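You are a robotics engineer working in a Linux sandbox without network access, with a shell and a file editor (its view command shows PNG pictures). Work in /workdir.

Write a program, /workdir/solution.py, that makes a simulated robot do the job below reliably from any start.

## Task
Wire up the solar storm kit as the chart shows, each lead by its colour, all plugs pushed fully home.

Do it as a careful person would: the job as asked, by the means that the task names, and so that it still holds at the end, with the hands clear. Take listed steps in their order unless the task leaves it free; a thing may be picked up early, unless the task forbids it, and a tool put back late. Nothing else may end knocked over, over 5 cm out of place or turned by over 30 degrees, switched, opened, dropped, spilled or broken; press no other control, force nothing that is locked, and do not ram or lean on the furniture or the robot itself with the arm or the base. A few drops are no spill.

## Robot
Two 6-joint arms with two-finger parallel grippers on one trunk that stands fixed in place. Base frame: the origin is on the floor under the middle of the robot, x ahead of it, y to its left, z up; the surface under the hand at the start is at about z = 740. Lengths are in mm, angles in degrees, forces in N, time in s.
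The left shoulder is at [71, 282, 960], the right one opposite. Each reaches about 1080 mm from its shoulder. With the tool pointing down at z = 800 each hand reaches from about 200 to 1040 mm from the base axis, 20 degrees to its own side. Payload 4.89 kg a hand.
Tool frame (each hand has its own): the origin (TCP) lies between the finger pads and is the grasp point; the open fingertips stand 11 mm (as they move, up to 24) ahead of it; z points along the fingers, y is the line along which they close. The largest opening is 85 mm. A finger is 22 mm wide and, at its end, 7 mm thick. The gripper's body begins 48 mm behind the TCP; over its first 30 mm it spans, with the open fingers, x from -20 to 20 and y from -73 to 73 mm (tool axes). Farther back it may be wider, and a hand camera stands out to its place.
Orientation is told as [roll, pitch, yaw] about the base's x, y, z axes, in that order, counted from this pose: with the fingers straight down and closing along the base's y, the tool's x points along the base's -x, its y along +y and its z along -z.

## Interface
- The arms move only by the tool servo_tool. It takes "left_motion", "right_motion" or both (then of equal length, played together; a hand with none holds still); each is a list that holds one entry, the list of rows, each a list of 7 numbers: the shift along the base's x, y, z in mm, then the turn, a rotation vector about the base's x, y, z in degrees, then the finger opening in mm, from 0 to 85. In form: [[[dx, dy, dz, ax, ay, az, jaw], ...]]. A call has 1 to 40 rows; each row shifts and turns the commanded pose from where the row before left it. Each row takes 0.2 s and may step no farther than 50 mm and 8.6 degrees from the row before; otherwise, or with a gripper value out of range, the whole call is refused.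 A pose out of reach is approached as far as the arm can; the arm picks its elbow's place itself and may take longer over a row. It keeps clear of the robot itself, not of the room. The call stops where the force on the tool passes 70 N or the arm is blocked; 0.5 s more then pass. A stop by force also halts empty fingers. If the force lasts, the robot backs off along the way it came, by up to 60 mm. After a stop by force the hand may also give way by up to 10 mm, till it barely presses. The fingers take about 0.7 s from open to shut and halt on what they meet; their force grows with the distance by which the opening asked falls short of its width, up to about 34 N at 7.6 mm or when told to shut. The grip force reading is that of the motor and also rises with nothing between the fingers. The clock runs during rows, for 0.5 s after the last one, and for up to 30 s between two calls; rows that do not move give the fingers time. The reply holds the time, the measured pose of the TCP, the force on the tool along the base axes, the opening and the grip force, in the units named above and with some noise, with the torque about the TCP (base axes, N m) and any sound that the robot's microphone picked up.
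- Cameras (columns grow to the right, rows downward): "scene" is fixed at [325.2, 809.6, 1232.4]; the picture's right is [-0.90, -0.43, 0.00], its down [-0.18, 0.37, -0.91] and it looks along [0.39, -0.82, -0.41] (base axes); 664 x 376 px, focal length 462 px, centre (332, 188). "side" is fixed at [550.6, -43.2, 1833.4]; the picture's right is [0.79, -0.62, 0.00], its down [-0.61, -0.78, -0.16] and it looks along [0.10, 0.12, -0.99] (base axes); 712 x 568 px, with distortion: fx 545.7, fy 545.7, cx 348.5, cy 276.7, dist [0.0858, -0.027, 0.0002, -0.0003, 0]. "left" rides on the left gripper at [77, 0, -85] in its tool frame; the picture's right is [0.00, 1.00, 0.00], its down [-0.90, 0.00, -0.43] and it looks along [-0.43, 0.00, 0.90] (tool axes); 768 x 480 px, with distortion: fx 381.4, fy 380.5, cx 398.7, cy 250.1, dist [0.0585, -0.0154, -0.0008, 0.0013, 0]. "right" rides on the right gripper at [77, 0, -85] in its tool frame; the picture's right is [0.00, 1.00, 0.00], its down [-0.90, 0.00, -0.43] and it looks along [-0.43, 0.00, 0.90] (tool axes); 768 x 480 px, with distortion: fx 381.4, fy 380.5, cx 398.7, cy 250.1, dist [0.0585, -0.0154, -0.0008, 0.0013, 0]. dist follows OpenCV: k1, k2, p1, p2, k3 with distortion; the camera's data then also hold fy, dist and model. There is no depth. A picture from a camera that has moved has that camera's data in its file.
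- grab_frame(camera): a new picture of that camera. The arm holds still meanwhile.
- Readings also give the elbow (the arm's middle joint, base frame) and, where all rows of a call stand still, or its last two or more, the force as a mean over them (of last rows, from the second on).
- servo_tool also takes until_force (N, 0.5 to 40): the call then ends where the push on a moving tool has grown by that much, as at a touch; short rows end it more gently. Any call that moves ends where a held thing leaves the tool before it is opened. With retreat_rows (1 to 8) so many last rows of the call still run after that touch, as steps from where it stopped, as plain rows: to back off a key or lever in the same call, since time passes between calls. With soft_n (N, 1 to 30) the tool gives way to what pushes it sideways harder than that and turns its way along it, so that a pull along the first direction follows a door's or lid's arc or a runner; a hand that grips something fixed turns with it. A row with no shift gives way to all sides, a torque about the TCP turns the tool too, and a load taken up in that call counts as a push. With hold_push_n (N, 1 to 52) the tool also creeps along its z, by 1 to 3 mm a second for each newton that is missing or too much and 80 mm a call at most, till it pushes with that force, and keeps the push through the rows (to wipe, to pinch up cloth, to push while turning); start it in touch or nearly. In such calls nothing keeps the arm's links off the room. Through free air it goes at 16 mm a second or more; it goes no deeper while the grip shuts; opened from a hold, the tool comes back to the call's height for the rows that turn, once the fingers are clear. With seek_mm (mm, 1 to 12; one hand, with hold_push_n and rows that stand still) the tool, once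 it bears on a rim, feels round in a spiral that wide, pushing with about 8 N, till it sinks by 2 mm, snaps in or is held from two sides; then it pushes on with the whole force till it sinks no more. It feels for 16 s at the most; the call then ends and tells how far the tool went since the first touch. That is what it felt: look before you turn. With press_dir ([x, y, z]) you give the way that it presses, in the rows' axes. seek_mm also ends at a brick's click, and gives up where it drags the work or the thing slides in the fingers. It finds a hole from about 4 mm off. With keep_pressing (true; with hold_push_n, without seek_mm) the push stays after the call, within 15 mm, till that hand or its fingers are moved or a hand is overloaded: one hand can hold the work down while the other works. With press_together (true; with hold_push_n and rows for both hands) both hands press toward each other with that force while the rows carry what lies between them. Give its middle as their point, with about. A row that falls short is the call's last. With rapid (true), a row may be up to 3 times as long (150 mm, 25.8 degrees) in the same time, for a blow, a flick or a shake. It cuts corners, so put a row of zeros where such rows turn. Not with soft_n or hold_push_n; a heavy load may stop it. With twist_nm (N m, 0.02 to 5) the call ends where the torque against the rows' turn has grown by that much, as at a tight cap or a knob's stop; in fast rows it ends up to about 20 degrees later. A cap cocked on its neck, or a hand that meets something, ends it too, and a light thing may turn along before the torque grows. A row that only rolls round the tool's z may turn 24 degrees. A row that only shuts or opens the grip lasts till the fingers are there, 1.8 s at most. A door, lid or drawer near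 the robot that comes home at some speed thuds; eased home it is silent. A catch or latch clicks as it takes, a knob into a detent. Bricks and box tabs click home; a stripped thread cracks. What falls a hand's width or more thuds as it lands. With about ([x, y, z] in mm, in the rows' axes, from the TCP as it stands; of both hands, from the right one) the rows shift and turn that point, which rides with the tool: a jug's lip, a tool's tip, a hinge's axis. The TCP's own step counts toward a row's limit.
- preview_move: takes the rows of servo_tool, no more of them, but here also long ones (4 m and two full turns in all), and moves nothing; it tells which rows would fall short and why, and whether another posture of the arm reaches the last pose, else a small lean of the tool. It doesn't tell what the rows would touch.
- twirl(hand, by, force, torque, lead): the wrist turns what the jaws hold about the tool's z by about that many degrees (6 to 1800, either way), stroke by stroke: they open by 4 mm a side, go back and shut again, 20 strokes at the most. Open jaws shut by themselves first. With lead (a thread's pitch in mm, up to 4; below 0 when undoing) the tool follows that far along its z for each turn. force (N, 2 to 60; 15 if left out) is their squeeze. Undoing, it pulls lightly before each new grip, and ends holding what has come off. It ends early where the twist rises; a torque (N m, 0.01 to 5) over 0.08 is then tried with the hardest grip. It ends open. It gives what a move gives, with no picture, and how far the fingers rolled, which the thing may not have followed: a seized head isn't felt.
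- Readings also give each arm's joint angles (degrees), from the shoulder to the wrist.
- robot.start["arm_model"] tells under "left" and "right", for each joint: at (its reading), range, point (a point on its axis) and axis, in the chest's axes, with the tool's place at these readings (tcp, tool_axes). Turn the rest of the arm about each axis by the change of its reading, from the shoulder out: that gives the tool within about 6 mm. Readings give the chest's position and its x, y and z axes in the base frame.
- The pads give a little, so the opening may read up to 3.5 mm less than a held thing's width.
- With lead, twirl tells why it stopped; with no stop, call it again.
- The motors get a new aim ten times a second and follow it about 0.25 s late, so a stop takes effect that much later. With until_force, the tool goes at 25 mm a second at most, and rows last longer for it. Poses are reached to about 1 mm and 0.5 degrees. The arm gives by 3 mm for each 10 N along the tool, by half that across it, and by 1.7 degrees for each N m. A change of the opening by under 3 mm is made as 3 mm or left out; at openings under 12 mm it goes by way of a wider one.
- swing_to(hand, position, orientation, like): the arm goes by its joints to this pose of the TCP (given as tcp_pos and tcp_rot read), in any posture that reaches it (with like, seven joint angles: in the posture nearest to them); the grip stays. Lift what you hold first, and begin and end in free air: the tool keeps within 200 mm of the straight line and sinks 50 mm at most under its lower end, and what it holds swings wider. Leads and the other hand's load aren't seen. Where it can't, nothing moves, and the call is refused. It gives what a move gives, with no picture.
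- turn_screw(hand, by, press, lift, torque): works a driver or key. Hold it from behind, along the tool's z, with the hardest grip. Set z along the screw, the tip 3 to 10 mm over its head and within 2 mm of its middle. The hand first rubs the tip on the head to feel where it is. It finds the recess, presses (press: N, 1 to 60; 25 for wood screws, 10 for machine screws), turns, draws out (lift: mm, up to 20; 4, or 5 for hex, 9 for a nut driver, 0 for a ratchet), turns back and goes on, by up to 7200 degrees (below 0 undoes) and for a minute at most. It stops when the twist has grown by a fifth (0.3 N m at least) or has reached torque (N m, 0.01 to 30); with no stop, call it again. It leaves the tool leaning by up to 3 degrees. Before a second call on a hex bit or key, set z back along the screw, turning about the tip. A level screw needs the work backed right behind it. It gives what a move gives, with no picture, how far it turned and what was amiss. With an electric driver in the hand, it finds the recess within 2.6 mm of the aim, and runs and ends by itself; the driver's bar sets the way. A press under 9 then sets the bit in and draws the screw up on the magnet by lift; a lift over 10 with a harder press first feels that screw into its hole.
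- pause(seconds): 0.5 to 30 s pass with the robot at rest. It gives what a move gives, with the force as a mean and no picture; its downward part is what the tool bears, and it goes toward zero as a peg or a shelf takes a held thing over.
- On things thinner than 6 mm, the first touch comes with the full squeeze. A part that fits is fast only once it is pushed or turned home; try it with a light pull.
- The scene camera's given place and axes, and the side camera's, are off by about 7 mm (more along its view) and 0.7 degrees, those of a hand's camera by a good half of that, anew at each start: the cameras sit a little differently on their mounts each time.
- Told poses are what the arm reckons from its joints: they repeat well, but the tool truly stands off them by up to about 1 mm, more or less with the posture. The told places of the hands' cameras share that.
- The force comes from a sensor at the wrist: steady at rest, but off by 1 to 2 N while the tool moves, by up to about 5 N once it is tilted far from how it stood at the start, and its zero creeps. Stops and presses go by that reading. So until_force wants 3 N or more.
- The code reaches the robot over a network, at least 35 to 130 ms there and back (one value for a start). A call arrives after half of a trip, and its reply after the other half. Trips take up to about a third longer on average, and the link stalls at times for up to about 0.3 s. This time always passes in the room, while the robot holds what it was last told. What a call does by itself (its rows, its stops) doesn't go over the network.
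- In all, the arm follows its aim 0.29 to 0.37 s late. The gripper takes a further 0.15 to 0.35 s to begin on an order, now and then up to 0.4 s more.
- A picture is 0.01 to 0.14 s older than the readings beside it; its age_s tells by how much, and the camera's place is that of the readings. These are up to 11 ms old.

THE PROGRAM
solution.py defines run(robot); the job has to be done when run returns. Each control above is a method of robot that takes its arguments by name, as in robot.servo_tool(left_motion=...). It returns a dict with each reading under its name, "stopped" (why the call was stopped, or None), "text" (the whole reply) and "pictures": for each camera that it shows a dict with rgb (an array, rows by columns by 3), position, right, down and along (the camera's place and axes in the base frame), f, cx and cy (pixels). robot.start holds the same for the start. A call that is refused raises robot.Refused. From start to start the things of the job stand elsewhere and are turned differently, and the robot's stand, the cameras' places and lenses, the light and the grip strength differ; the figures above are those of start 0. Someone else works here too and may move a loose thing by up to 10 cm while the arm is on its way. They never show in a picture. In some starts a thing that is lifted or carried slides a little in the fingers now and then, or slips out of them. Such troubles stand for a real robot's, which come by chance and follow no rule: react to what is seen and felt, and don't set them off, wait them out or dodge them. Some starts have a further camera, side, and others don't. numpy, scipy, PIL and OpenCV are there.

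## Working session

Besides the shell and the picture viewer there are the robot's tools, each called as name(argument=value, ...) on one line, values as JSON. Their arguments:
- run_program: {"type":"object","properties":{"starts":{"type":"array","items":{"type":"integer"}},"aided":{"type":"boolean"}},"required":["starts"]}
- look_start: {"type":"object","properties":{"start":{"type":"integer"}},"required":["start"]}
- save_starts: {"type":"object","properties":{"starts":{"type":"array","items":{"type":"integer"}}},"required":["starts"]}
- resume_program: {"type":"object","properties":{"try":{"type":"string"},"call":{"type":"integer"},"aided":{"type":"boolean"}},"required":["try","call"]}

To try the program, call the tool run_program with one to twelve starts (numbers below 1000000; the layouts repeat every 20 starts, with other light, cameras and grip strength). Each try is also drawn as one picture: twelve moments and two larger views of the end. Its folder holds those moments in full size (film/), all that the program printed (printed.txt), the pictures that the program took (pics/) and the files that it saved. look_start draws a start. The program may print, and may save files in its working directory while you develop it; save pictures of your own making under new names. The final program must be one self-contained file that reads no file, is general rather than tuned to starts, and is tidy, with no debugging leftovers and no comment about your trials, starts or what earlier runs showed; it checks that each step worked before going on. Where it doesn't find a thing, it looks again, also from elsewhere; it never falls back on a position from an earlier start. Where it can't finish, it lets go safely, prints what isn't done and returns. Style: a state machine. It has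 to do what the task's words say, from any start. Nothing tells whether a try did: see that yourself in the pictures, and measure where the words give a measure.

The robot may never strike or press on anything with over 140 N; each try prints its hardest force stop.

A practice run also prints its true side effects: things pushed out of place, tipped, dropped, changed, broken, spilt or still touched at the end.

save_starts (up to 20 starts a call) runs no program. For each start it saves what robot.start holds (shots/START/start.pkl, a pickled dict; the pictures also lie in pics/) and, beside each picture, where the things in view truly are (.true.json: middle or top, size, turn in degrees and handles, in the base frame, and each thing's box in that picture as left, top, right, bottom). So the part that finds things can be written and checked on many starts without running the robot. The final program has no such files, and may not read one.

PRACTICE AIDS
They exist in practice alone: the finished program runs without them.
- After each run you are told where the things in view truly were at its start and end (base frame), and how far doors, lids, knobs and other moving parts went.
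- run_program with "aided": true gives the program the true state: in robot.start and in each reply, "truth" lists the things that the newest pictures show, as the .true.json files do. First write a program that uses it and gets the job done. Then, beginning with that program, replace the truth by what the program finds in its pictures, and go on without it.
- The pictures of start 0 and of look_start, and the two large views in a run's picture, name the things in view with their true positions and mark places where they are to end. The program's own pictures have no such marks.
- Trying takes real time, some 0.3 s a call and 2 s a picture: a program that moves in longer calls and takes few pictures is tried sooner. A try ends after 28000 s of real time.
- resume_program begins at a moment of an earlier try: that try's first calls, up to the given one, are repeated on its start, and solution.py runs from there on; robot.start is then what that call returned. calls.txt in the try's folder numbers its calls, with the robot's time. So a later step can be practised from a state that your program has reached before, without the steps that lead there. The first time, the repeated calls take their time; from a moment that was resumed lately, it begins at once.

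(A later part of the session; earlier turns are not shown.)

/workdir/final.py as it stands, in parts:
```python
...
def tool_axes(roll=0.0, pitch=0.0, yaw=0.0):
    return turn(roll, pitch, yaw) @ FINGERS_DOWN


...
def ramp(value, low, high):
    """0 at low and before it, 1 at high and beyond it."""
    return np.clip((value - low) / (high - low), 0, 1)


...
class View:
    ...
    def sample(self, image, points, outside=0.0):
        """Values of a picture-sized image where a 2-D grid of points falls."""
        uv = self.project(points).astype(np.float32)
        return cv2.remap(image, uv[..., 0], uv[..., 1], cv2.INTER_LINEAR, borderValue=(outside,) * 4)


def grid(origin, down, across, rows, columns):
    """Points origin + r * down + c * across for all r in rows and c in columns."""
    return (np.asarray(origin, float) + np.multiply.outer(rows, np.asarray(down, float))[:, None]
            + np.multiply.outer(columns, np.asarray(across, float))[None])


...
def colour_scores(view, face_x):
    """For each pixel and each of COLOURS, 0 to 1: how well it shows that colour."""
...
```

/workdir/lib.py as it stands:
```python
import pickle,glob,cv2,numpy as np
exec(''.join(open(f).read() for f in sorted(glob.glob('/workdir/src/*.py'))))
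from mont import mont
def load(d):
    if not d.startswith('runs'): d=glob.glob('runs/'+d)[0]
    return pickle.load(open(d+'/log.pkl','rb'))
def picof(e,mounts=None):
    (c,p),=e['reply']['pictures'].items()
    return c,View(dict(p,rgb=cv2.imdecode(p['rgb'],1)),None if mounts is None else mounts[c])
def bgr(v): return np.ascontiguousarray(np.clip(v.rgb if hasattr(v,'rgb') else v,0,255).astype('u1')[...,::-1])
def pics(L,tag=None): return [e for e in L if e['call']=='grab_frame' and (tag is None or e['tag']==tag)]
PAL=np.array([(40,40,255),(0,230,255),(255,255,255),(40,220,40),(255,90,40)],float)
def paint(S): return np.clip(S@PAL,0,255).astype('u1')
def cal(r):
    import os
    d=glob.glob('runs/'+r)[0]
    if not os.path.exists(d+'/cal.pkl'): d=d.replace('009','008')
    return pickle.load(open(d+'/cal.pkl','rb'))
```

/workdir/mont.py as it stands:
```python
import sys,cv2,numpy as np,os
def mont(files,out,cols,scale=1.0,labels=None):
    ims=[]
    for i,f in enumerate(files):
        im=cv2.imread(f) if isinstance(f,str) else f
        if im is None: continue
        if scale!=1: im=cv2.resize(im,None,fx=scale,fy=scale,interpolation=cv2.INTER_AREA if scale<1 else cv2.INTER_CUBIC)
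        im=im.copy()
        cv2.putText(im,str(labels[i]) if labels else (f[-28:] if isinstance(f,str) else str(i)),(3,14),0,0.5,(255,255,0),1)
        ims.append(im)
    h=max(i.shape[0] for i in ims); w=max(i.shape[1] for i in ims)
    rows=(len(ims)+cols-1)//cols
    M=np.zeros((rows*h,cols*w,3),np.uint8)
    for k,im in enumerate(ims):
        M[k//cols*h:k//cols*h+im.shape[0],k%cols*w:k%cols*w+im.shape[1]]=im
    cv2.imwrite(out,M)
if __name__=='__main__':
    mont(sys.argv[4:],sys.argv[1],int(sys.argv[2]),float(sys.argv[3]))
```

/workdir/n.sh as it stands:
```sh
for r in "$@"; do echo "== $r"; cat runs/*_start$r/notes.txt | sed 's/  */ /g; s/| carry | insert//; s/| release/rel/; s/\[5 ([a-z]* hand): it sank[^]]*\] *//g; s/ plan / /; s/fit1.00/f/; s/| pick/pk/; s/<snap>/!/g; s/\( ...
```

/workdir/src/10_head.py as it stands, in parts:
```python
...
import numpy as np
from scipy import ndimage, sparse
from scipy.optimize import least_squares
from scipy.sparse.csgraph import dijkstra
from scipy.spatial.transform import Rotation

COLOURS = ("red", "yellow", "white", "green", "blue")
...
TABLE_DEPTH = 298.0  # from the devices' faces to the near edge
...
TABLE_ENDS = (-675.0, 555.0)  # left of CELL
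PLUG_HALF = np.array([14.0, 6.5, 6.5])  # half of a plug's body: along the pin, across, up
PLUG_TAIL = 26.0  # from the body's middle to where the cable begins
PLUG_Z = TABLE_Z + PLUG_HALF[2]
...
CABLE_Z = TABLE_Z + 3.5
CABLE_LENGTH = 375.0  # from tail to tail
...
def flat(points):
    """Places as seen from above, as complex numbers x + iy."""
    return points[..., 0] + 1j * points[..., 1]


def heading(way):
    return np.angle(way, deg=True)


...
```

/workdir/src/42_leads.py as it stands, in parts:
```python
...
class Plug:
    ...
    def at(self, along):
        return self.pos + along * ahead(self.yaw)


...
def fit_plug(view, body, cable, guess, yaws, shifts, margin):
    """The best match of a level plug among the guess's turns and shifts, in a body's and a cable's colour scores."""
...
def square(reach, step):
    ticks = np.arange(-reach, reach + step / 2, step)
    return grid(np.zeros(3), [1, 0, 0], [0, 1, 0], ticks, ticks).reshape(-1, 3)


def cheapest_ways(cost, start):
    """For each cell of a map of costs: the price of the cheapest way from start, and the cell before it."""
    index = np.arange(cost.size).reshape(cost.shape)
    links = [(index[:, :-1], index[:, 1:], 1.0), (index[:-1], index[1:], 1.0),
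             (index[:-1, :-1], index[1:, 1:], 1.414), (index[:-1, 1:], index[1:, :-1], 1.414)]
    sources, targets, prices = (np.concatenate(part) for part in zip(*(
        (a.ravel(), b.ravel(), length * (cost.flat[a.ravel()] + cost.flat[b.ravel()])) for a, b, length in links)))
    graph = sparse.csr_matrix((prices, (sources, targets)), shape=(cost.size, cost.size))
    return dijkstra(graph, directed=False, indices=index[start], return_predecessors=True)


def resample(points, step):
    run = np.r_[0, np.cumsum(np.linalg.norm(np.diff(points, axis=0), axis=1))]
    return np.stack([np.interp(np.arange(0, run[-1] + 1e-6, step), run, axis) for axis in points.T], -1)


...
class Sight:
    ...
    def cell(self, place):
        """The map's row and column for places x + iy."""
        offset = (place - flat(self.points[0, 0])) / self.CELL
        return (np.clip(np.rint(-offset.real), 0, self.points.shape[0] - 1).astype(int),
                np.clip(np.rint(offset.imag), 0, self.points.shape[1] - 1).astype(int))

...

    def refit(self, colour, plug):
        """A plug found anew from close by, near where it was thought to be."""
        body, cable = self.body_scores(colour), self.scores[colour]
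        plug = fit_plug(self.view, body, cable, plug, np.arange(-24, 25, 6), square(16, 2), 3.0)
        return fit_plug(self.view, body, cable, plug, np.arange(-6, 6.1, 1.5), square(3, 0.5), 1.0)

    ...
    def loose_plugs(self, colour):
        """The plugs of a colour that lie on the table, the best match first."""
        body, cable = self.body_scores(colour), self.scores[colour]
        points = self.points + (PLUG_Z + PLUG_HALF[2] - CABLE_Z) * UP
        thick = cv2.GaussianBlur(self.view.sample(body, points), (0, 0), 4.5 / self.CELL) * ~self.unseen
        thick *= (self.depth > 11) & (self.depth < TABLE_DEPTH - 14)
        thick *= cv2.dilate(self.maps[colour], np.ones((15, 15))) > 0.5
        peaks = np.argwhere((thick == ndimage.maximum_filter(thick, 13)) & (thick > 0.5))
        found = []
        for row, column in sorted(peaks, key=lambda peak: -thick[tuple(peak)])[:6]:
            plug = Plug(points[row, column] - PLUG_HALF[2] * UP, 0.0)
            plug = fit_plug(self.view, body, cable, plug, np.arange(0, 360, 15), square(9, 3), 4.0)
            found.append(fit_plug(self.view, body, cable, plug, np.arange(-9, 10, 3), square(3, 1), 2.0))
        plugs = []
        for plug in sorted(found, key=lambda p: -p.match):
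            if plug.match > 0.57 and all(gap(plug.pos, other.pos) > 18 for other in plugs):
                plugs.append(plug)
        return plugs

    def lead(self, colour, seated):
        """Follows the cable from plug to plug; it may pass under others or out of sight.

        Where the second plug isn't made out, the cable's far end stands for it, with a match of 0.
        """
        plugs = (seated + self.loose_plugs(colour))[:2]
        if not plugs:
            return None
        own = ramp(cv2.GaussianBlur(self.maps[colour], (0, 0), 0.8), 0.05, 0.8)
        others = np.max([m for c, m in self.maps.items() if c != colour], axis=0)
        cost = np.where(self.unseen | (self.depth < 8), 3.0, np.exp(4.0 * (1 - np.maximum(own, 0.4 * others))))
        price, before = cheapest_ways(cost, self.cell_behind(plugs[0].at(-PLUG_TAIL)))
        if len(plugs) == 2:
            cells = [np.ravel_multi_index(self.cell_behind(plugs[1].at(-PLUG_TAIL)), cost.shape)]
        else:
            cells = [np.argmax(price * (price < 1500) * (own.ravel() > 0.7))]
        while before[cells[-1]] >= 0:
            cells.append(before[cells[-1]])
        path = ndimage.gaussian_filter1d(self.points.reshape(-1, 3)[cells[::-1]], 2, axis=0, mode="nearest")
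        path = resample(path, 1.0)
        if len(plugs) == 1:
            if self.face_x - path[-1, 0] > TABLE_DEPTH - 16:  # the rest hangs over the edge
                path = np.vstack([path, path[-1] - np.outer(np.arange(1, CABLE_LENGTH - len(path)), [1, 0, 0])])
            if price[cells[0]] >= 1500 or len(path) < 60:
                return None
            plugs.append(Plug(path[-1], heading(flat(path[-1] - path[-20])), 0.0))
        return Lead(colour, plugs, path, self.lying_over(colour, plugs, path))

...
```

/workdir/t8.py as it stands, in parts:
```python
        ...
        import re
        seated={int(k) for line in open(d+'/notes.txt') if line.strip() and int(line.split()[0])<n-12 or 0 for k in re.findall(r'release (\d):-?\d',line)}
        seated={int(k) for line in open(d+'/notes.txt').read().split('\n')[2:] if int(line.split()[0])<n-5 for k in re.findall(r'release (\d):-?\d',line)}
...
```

```bash
cd /workdir && cat > ik.py <<'EOF'
from lib import *
S=pickle.load(open('shots/0/start.pkl','rb')); M=S['arm_model']
def fk(m,q):
    R=np.eye(3); t=np.zeros(3)
    for a,p,ax,qq in zip(m['at'],m['point'],m['axis'],q):
        r=Rotation.from_rotvec(np.array(ax)*np.radians(qq-a)).as_matrix(); p=np.array(p)
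        t=t+R@(p-r@p); R=R@r
    return R@m['tcp']+t+[0,0,960],R@np.array(m['tool_axes']).T
def ik(m,pos,axes,q0):
    lo,hi=np.array(m['range'],float).T; hi=np.maximum(hi,lo+1e-3)
    def f(q):
        p,R=fk(m,q); return np.r_[p-pos,300*Rotation.from_matrix(R@axes.T).as_rotvec()]
    s=least_squares(f,np.clip(q0,lo+1e-4,hi-1e-4),bounds=(lo,hi),max_nfev=40); return s.x,np.linalg.norm(s.fun)
if __name__=='__main__':
    m=M['right']
    for k in zip(m['at'],m['range'],m['point'],m['axis']): print(k)
    print(m['tcp'],m['tool_axes'],fk(m,m['at'])[1].round(2).tolist())
    for pitch,yaw,z in((0,0,880),(0,0,765),(-18,0,880),(-18,0,810),(-18,90,880),(-18,-90,880),(-18,130,880),(-3,0,1090)):
        out=[]
        for x in(380,480,580,680,780,830):
            q=np.array(m['at'],float); best=None
            for y in range(-300,620,20):
                q,e=ik(m,np.array([x,y,z]),tool_axes(pitch=pitch,yaw=yaw),q)
                if e<2: best=y
                else: break
            out.append((x,best,best and int(np.hypot(x-71,best+282))))
        print(pitch,yaw,z,out)
EOF
python ik.py | cut -c1-200
```

```text
(16.75, [-170.0, 170.0], [60.0, -420.0, 0.0], [0.0, 0.0, 1.0])
(9.12, [-95.0, 112.0], [20.2, -287.9, 0.0], [-0.2882, 0.9576, 0.0])
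(0.0, [0.0, 0.0], [20.2, -287.9, 0.0], [0.0, 0.0, 0.0])
(96.33, [2.0, 164.0], [122.5, -393.9, 419.6], [-0.2882, 0.9576, 0.0])
(105.56, [-66.0, 273.0], [484.3, -285.0, 315.1], [0.2882, -0.9576, 0.0])
(90.05, [-170.0, 170.0], [447.7, -163.4, 315.1], [-0.9576, -0.2882, -0.0017])
(16.65, [-175.0, 175.0], [543.7, -134.6, 215.3], [0.0019, -0.0003, -1.0])
[543.9, -134.6, 73.3] [[-1.0, -0.0018, -0.0019], [-0.0018, 1.0, -0.0003], [0.0019, -0.0003, -1.0]] [[-1.0, -0.0, 0.0], [-0.0, 1.0, -0.0], [-0.0, -0.0, -1.0]]
0 0 880 [(380, 300, 658), (480, 240, 663), (580, 160, 674), (680, 80, 708), (780, None, None), (830, None, None)]
0 0 765 [(380, None, None), (480, 260, 679), (580, None, None), (680, 140, 740), (780, None, None), (830, None, None)]
-18 0 880 [(380, 320, 676), (480, 300, 711), (580, None, None), (680, 180, 764), (780, None, None), (830, 0, 0)]
-18 0 810 [(380, None, None), (480, None, None), (580, None, None), (680, 200, 776), (780, 80, 796), (830, 20, 816)]
-18 90 880 [(380, 360, 712), (480, 300, 711), (580, 240, 729), (680, 160, 752), (780, None, None), (830, None, None)]
-18 -90 880 [(380, 220, 589), (480, 180, 617), (580, 120, 648), (680, None, None), (780, None, None), (830, None, None)]
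-18 130 880 [(380, None, None), (480, 280, 695), (580, None, None), (680, None, None), (780, None, None), (830, None, None)]
-3 0 1090 [(380, 220, 589), (480, 180, 617), (580, 100, 636), (680, None, None), (780, None, None), (830, None, None)]
```

```bash
cd /workdir && cat > c3.py <<'EOF'
from lib import *
import sys
ims=[];lab=[]
for a in sys.argv[1:]:
    r,n=a.split(':'); r='*_start'+r; L=load(r); so,m=cal(r)[:2]; n=next(k for k in range(int(n),len(L)) if L[k]['call']=='grab_frame')
    v=picof(L[n],m)[1]; X=so[:,0].mean(); S=colour_scores(v,X)
    P=grid([X,v.pos[1],744],[-1,0,0],[0,-1,0],np.arange(0,390,2.),np.arange(-400,400,2.))
    red,green,blue=np.moveaxis(np.log(v.sample(cv2.GaussianBlur(v.rgb,(0,0),.8),P)+8),-1,0); tone=np.stack([red-green,blue-green,.5*(red+green)],-1)
    M=np.stack([v.sample(np.ascontiguousarray(S[...,k]),P) for k in range(5)],-1); d=X-P[...,0]; on=(d>30)&(d<288)
    for k in range(5):
        sel=on&(M[...,k]>.9)
        if sel.sum()<20: M[...,k]*=d<292; continue
        off=np.linalg.norm((tone-np.median(tone[sel],0))*[1,.7,1],axis=-1)
        M[...,k]*=np.where(d<292,1,ramp(off,.45,.25))
    ims+=[bgr(v.sample(v.rgb,P))[100:],paint(M)[100:]]; lab+=[a,'']
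mont(ims,'v/a.png',4,1.2,lab)
EOF
python c3.py 107:171 107:173 107:189 122:26 122:208 128:26 131:26 135:26 104:26 100:26 115:245 115:247 132:94 137:26
```

```text
(no output)
```

View /workdir/v/a.png

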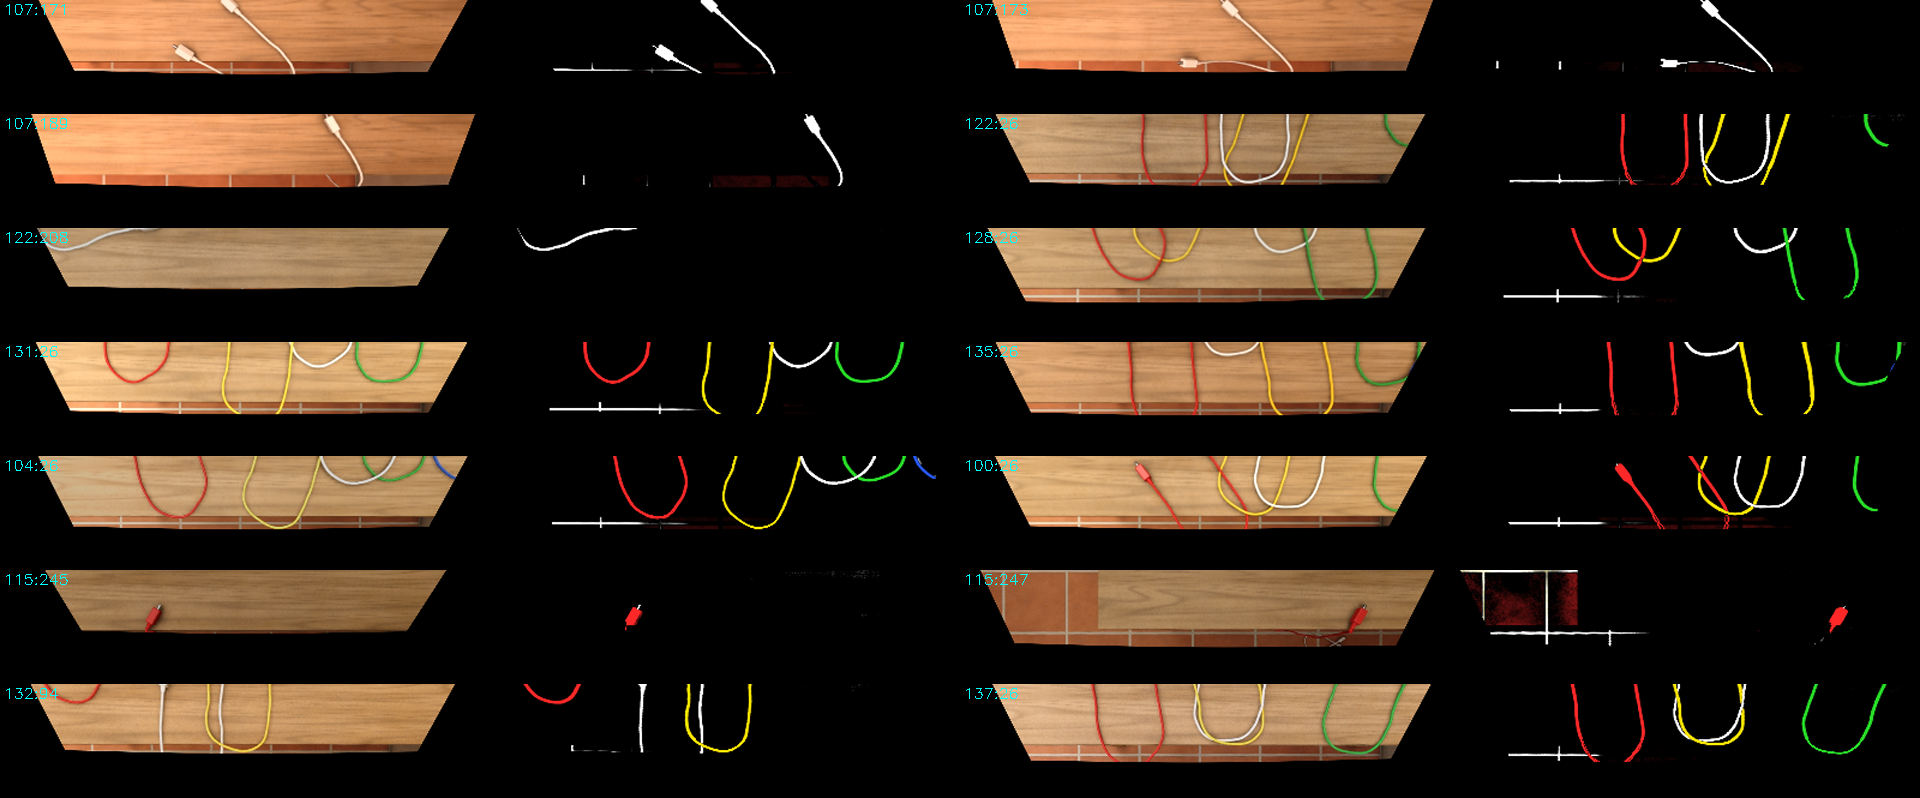

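```bash
cd /workdir && cp -r src src_011 && python - <<'EOF'
s=open('src/42_leads.py').read()
a=s.index("def cheapest_ways")
s=s[:a]+'''def resample(line, step):
    run = np.r_[0, np.cumsum(abs(np.diff(line)))]
    return np.interp(np.arange(0, run[-1] + 1e-6, step), run, line)


def crossings(lines, other):
    """For each pair of segments of a line (or each of several) and another: +1 or -1 by how they cross, else 0."""
    along, across = np.diff(lines)[..., None], np.diff(other)
    offset = other[:-1] - lines[..., :-1, None]
    slant = (along.conj() * across).imag + 1e-9
    here, there = (offset.conj() * across).imag / slant, (offset.conj() * along).imag / slant
    return np.sign(slant) * (here >= 0) * (here < 1) * (there >= 0) * (there < 1)


@dataclass
class Lead:
    """A lead as seen: its two plugs, the cable from the first to the second, and where others lie over it."""
    colour: str
    plugs: list
    path: np.ndarray  # a place x + iy for each mm
    underpasses: list  # for each: the upper lead's colour, the place, and +1 or -1 by the way they cross

    def whole(self):
        return all(plug.match > 0 for plug in self.plugs)

    def outline(self):
        """The lead from pin to pin."""
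        first, last = ([flat(plug.at(PLUG_HALF[0] + 4))] if plug.socket is None else [] for plug in self.plugs)
        return resample(np.r_[first, self.path, last], 3.0)

    def under(self):
        """The colours that it would take along if lifted; passing under a lead and out again doesn't count."""
        net = Counter()
        for colour, _, sign in self.underpasses:
            net[colour] += sign
        return {colour for colour in net if net[colour]}

    def runs_rightward(self):
        """Whether the first plug belongs on the left if the loop is to stay untwisted."""
        line = self.outline()
        area = (line.conj() * np.roll(line, -1)).imag.sum() / 2
        return area + 30 * (line[0] - line[-1]).imag > 0


class Sight:
    """What one picture shows of the leads, mapped onto the plane of the table."""

    CELL = 2.0

    def __init__(self, view, sockets):
        self.view, self.sockets = view, sockets
        self.face_x = sockets[:, 0].mean()
        scores = colour_scores(view, self.face_x)
        self.scores = {colour: np.ascontiguousarray(scores[..., k]) for k, colour in enumerate(COLOURS)}
        ends = np.clip(view.pos[1] + np.array([-520, 520]), *(sockets[3, 1] + np.array(TABLE_ENDS)))
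        self.points = grid([self.face_x, 0, CABLE_Z], [-1, 0, 0], [0, 1, 0],
                           np.arange(0, TABLE_DEPTH + 110, self.CELL), np.arange(*ends, self.CELL))
        self.depth = self.face_x - self.points[..., 0]
        self.unseen = (view.sample(np.zeros_like(scores[..., 0]), self.points, 1.0) > 0) | (self.depth < 8)
        self.overhang = self.depth > TABLE_DEPTH - 7
        self.maps = {colour: self.colour_map(colour) for colour in COLOURS}

    def tones(self, points):
        """Warmth, coolness and lightness where a 2-D grid of points falls."""
        red, green, blue = np.moveaxis(np.log(self.view.sample(self.view.rgb, points) + 8), -1, 0)
        return np.stack([red - green, 0.7 * (blue - green), 0.5 * (red + green)], -1)

    def colour_map(self, colour):
        """A colour's scores by cell. Against the floor, only what looks just like the lead on the table counts."""
        scores = self.view.sample(self.scores[colour], self.points) * ~self.unseen
        sure = (scores > 0.9) & (self.depth > 30) & ~self.overhang
        if not sure.any():
            return scores * ~self.overhang
        tones = cv2.GaussianBlur(self.tones(self.points), (0, 0), 0.6)
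        unlike = np.linalg.norm(tones - np.median(tones[sure], axis=0), axis=-1)
        return scores * np.where(self.overhang, ramp(unlike, 0.5, 0.25), 1)

    def body_scores(self, colour):
        """In a glare, a yellow plug's top is white."""
        return np.clip(self.scores[colour] + self.scores["white"] * (colour == "yellow"), 0, 1)

    def read(self, cells, places):
        """A map's values at places x + iy."""
        offset = (np.asarray(places) - flat(self.points[0, 0])) / self.CELL
        values = ndimage.map_coordinates(cells, [-offset.real.ravel(), offset.imag.ravel()], order=1, mode="nearest")
        return values.reshape(offset.shape)

    def behind(self, point):
        """The place on the map that a point hides from the camera."""
        ray = point - self.view.pos
        return flat(point + ray * (CABLE_Z - point[2]) / ray[2])

    def tail(self, plug):
        """Where on the map a plug's cable begins, and the way it runs."""
        start = self.behind(plug.at(-PLUG_TAIL))
        return start, unit_way(start - self.behind(plug.pos))

'''+s[s.index("    def refit"):s.index("    def lead(self")]+'''    def follow(self, colour, plug, goals=()):
        """The way of a cable from a plug, to the tail of one of the goals if it gets there, else as far as it shows.

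        Many ways are grown step by step; each gains on the cable's colour and loses on bare table and in bends.
        """
        step, bends = 6.0, np.array([0, 5, -5, 11, -11, 19, -19, 30, -30])
        hidden = np.maximum(np.max([m for c, m in self.maps.items() if c != colour], axis=0), self.unseen)
        gains = np.maximum(self.maps[colour], np.maximum(0.42 * hidden, 0.3 * self.overhang))
        gains = cv2.GaussianBlur(gains.astype(np.float32), (0, 0), 1.0) - 0.45
        start, way = self.tail(plug)
        places, ways, totals = np.array([start]), np.array([way]), np.zeros(1)
        history, best = [], (0.0, 0, 0)
        while len(history) * step < 1.18 * CABLE_LENGTH:
            parents = np.repeat(np.arange(len(places)), len(bends))
            ways = np.outer(ways, np.exp(1j * np.radians(bends))).ravel()
            places = places[parents] + step * ways
            totals = np.add.outer(totals, -0.5 * (bends / 30) ** 2).ravel() + self.read(gains, places)
            order = np.argsort(-totals)
            bins = np.round(places / 2.5) + np.round(heading(ways) / 12) / 64
            kept = order[np.sort(np.unique(bins[order], return_index=True)[1])[:250]]
            places, ways, totals = places[kept], ways[kept], totals[kept]
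            history.append((places, parents[kept]))
            worth = totals + sum(10 * ramp(abs(places - end), 9, 4) * ((ways / back).real < -0.6)
                                 for end, back in map(self.tail, goals))
            best = max(best, (worth.max(), len(history), worth.argmax()))
        path, index = [], best[2]
        for places, parents in history[:best[1]][::-1]:
            path.append(places[index])
            index = parents[index]
        return resample(np.array([start] + path[::-1]), 1.0)

    def lead(self, colour, seated):
        """A lead from plug to plug, or None. If the second plug isn't made out, its match is 0."""
        plugs = (seated + self.loose_plugs(colour))[:2]
        if not plugs:
            return None
        path = self.follow(colour, plugs[0], plugs[1:])
        if len(plugs) == 2 and abs(path[-1] - self.tail(plugs[1])[0]) > 9:
            rest = self.follow(colour, plugs[1])
            if len(path) + len(rest) < CABLE_LENGTH + 70 or plugs[1].socket is not None:
                path = resample(np.r_[path, rest[::-1]], 1.0)
            else:
                plugs.pop()
        if len(plugs) == 1:
            if self.face_x - path[-1].real > TABLE_DEPTH - 16:  # the rest hangs over the edge
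                path = np.r_[path, path[-1] - np.arange(1, CABLE_LENGTH + 40 - len(path))]
            if len(path) < 100:
                return None
            guess = Plug(lying(path[-14], PLUG_Z), heading(path[-1] - path[-36]), 0.0)
            plug = fit_plug(self.view, self.body_scores(colour), self.scores[colour], guess, np.arange(-30, 31, 6), square(12, 2), 2.0)
            plugs.append(plug if plug.match > 0.57 and self.face_x - plug.pos[0] < TABLE_DEPTH - 14 else guess)
            path = path[:-40]
        return Lead(colour, plugs, path, [])

    def lies_on_top(self, line, other, place):
        """Whether a line shows its own colour where it crosses another, rather than the other's."""
        def tone(places):
            return np.median(self.tones(lying(places)[None])[0], axis=0)

        def tone_nearby(own, foreign):
            distance = abs(own - place) + 200 * (abs(own[:, None] - foreign).min(1) < 7)
            return tone(own[np.argsort(distance)[:10]])

        both = np.r_[resample(line, 0.5), resample(other, 0.5)]
        seen = tone(both[abs(both - place) < 2.5])
        misses = [np.linalg.norm((seen - tone_nearby(*pair)) * [1, 1, 0.4]) for pair in ((line, other), (other, line))]
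        return misses[0] < misses[1]

    def leads(self, seated):
        """All leads that show, with their underpasses, given each colour's seated plugs."""
        leads = [lead for lead in (self.lead(colour, seated[colour]) for colour in COLOURS) if lead is not None]
        for one, two in itertools.combinations(leads, 2):
            line, other = one.outline(), two.outline()
            signs = crossings(line, other)
            for k, j in np.argwhere(signs):
                pieces = np.linspace(line[k], line[k + 1], 7)[:, None], np.linspace(other[j], other[j + 1], 7)
                place = pieces[0][abs(pieces[0] - pieces[1]).min(1).argmin(), 0]
                upper, lower = (one, two) if self.lies_on_top(line, other, place) else (two, one)
                lower.underpasses.append((upper.colour, place, signs[k, j]))
        return {lead.colour: lead for lead in leads}
'''
s=s.replace("thick *= (self.depth > 11) & (self.depth < TABLE_DEPTH - 14)","thick *= (self.depth > 11) & (self.depth < TABLE_DEPTH - 14)")
open('src/42_leads.py','w').write(s)
s=open('src/10_head.py').read()
s=s.replace('''def heading(way):''','''def lying(places, height=CABLE_Z):
    """The points at a height over places x + iy."""
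    return np.stack([np.real(places), np.imag(places), np.full(np.shape(places), height)], -1)


def unit_way(way):
    return way / abs(way)


def heading(way):''').replace("from scipy import ndimage, sparse","from scipy import ndimage").replace("from scipy.sparse.csgraph import dijkstra\n","")
open('src/10_head.py','w').write(s)
EOF
cat > tr.py <<'EOF'
from lib import *
import sys,re,time
W={'yellow':(0,2),'red':(1,3),'green':(4,5),'white':(6,8),'blue':(7,9)}
def sight(r,n):
    r='*_start'+r; L=load(r); so,m=cal(r)[:2]; n=next(k for k in range(int(n),len(L)) if L[k]['call']=='grab_frame'); d=glob.glob('runs/'+r)[0]
    seated={int(k) for line in open(d+'/notes.txt').read().split('\n')[2:] if int(line.split()[0])<n-7 for k in re.findall(r'release (\d):-?\d',line)}
    S=Sight(picof(L[n],m)[1],so)
    return S,seated,{c:[Plug(so[k]-[14,0,0],0.,1.,k) for k in W[c] if k in seated] for c in W}
def draw(S,leads,y0=None,w=700):
    y0=S.view.pos[1]+w/2 if y0 is None else y0
    P=grid([S.face_x,y0,CABLE_Z],[-1,0,0],[0,-1,0],np.arange(0,380.),np.arange(0,w*1.)); im=bgr(S.view.sample(S.view.rgb,P))
    px=lambda z:np.stack([y0-np.imag(z),S.face_x-np.real(z)],-1).round().astype(np.int32)
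    for l in leads.values():
        cv2.polylines(im,[px(l.outline())],False,(0,0,0),1)
        for p in l.plugs: cv2.circle(im,tuple(px(flat(p.pos)).tolist()),2,(0,0,0) if p.match else (255,0,255),-1 if p.match else 4)
        for c,pl,sg in l.underpasses: cv2.circle(im,tuple(px(pl).tolist()),10,PAL[COLOURS.index(c)].tolist(),2)
    return im,px
if __name__=='__main__':
    ims=[];lab=[]
    for a in sys.argv[3:]:
        S,seated,sp=sight(*a.split(':')); t=time.time(); leads=S.leads(sp); t=time.time()-t
        ims.append(draw(S,leads)[0]); lab.append(a+' '+' '.join('%s%d%s'%(c[0],len(l.path),''.join('<'+x[0] for x in l.under())) for c,l in leads.items()))
    print('%.1fs'%t); mont(ims,'v/a.png',int(sys.argv[1]),float(sys.argv[2]),lab)
EOF
python tr.py 3 0.95 137:26 131:26 122:26 121:24 135:26 135:24 100:26 104:24 132:26 128:184 132:128 121:156
```

```text
0.6s
```

View /workdir/v/a.png

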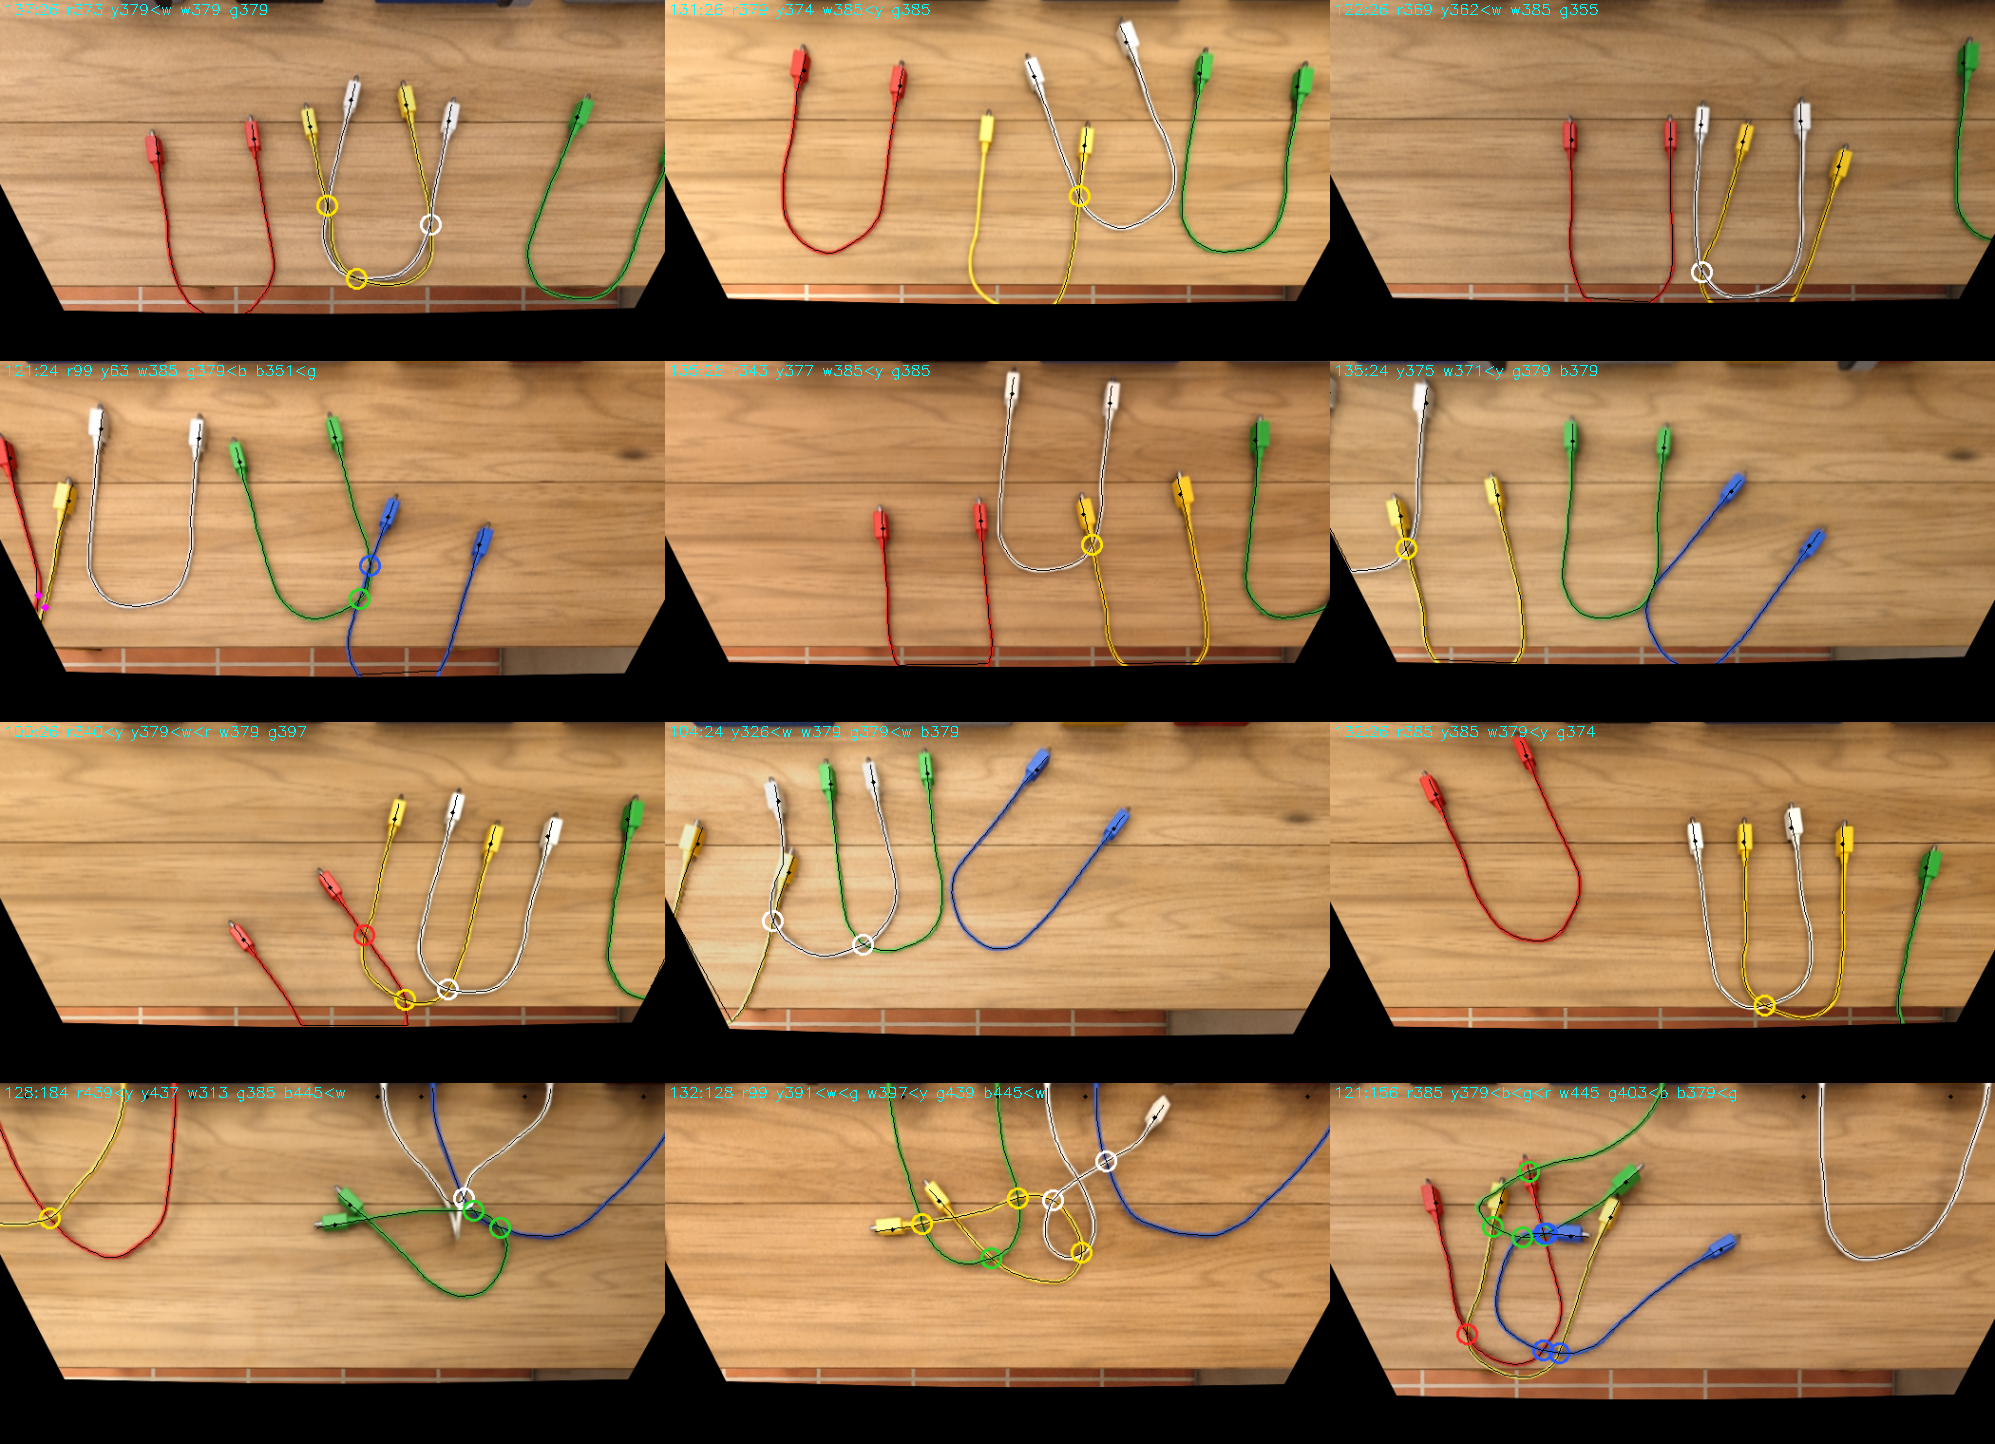

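```bash
cd /workdir && ls && wc -l src/* && cat build.sh && cat src/10_head.py src/20_view.py
```

```text
base.py
build.sh
c1.pkl
c1.py
c2.py
c3.py
cam.py
col0.py
dbg.py
exp1.py
exp2.py
exp3.py
final.py
ik.py
layouts.pkl
layouts.py
lg.py
lib.py
mock.py
mont.py
n.sh
pics
plans.py
plot1.py
runs
shots
show.py
show2.py
showc.py
solution.py
src
src_011
start0
stat1.py
t1.py
t2.py
t3.py
t4.py
t5.py
t6.py
t7.py
t8.py
top.py
tr.py
v
z.py
   86 src/10_head.py
   53 src/20_view.py
   99 src/30_row.py
   53 src/35_chart.py
   32 src/40_colour.py
  279 src/42_leads.py
  201 src/45_plan.py
   87 src/50_arm.py
  383 src/60_job.py
 1273 total
cd /workdir; cat src/*.py > final.py; cat final.py dbg.py > solution.py
"""Wires up the solar storm kit as its chart shows.

The hand cameras find the row of devices, measure the ten sockets and read the
chart. Then, lead by lead: draw it out if it lies under or against something, take
a plug by its sides, push it into its socket till it snaps, let go and look whether
it sits against the device. At the end all ten plugs are looked at once more.
Lengths are in mm, angles in degrees, forces in N; places are in the base frame.
"""
import itertools
import re
from collections import Counter
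from dataclasses import dataclass
from enum import Enum, auto

import cv2
import numpy as np
from scipy import ndimage
from scipy.optimize import least_squares
from scipy.spatial.transform import Rotation

COLOURS = ("red", "yellow", "white", "green", "blue")
TABLE_Z = 740.0
TABLE_DEPTH = 298.0  # from the devices' faces to the near edge
UP = np.array([0.0, 0.0, 1.0])
FINGERS_DOWN = np.diag([-1.0, 1.0, -1.0])

# The kit: its sockets from left to right, and about how far left of CELL each lies.
SOCKETS = ("PANEL", "BATTERY", "SUN", "CELL", "LOAD", "FEED", "ONE", "TWO", "LAMP", "RADIO")
SOCKET_SPACING = np.array([310.0, 175.0, 48.0, 0.0, -48.0, -149.0, -195.0, -241.0, -350.0, -475.0])
SOCKET_HEIGHT = 45.0
TABLE_ENDS = (-675.0, 555.0)  # left of CELL
PLUG_HALF = np.array([14.0, 6.5, 6.5])  # half of a plug's body: along the pin, across, up
PLUG_TAIL = 26.0  # from the body's middle to where the cable begins
PLUG_Z = TABLE_Z + PLUG_HALF[2]
PIN_LENGTH = 10.0
CABLE_Z = TABLE_Z + 3.5
CABLE_LENGTH = 375.0  # from tail to tail


def unit(v):
    return np.asarray(v, float) / np.linalg.norm(v)


def turn(roll=0.0, pitch=0.0, yaw=0.0):
    return Rotation.from_euler("xyz", [roll, pitch, yaw], degrees=True).as_matrix()


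def tool_axes(roll=0.0, pitch=0.0, yaw=0.0):
    return turn(roll, pitch, yaw) @ FINGERS_DOWN


def wrap(angle):
    return (angle + 180.0) % 360.0 - 180.0


def ramp(value, low, high):
    """0 at low and before it, 1 at high and beyond it."""
    return np.clip((value - low) / (high - low), 0, 1)


def flat(points):
    """Places as seen from above, as complex numbers x + iy."""
    return points[..., 0] + 1j * points[..., 1]


def lying(places, height=CABLE_Z):
    """The points at a height over places x + iy."""
    return np.stack([np.real(places), np.imag(places), np.full(np.shape(places), height)], -1)


def unit_way(way):
    return way / abs(way)


def heading(way):
    return np.angle(way, deg=True)


def ahead(yaw):
    return turn(yaw=yaw)[:, 0]


def gap(a, b):
    """The distance as seen from above."""
    return np.linalg.norm((np.asarray(a) - b)[..., :2], axis=-1)


# ---------------------------------------------------------------- cameras

class View:
    """One picture with its camera's place. `mount` corrects how the camera sits on the hand."""

    def __init__(self, picture, mount=None):
        self.rgb = np.ascontiguousarray(picture["rgb"][..., :3], np.float32)
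        self.told_pos = np.array(picture["position"], float)
        u, _, vt = np.linalg.svd(np.array([picture[k] for k in ("right", "down", "along")], float))
        self.told_axes = u @ vt
        self.focal = np.array([picture["f"], picture.get("fy", picture["f"])], float)
        self.centre = np.array([picture["cx"], picture["cy"]], float)
        self.dist = np.array(picture.get("dist", np.zeros(5)), float)
        self.set_mount(np.zeros(6) if mount is None else mount)

    def set_mount(self, mount):
        self.pos = self.told_pos + mount[:3] @ self.told_axes
        self.axes = Rotation.from_rotvec(mount[3:], degrees=True).as_matrix() @ self.told_axes

    def project(self, points):
        """Pixels of points; those far outside the view get a place well off the picture."""
        q = (np.asarray(points, float) - self.pos) @ self.axes.T
        depth = np.maximum(q[..., 2], 1e-3)
        x, y = np.clip(q[..., 0] / depth, -1.5, 1.5), np.clip(q[..., 1] / depth, -1.0, 1.0)
        k1, k2, p1, p2, k3 = self.dist
        r2 = x * x + y * y
        radial = 1 + r2 * (k1 + r2 * (k2 + r2 * k3))
        bent = np.stack([x * radial + 2 * p1 * x * y + p2 * (r2 + 2 * x * x),
                         y * radial + 2 * p2 * x * y + p1 * (r2 + 2 * y * y)], -1)
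        return bent * self.focal + self.centre

    def rays(self, pixels):
        matrix = np.array([[self.focal[0], 0, self.centre[0]], [0, self.focal[1], self.centre[1]], [0, 0, 1]])
        flat = cv2.undistortPoints(np.asarray(pixels, float).reshape(-1, 1, 2), matrix, self.dist)[:, 0]
        rays = np.c_[flat, np.ones(len(flat))] @ self.axes
        return rays / np.linalg.norm(rays, axis=1, keepdims=True)

    def on_plane(self, pixels, point, normal):
        rays = self.rays(pixels)
        return self.pos + rays * (np.dot(point - self.pos, normal) / (rays @ normal))[:, None]

    def sample(self, image, points, outside=0.0):
        """Values of a picture-sized image where a 2-D grid of points falls."""
        uv = self.project(points).astype(np.float32)
        return cv2.remap(image, uv[..., 0], uv[..., 1], cv2.INTER_LINEAR, borderValue=(outside,) * 4)


def grid(origin, down, across, rows, columns):
    """Points origin + r * down + c * across for all r in rows and c in columns."""
    return (np.asarray(origin, float) + np.multiply.outer(rows, np.asarray(down, float))[:, None]
            + np.multiply.outer(columns, np.asarray(across, float))[None])
```

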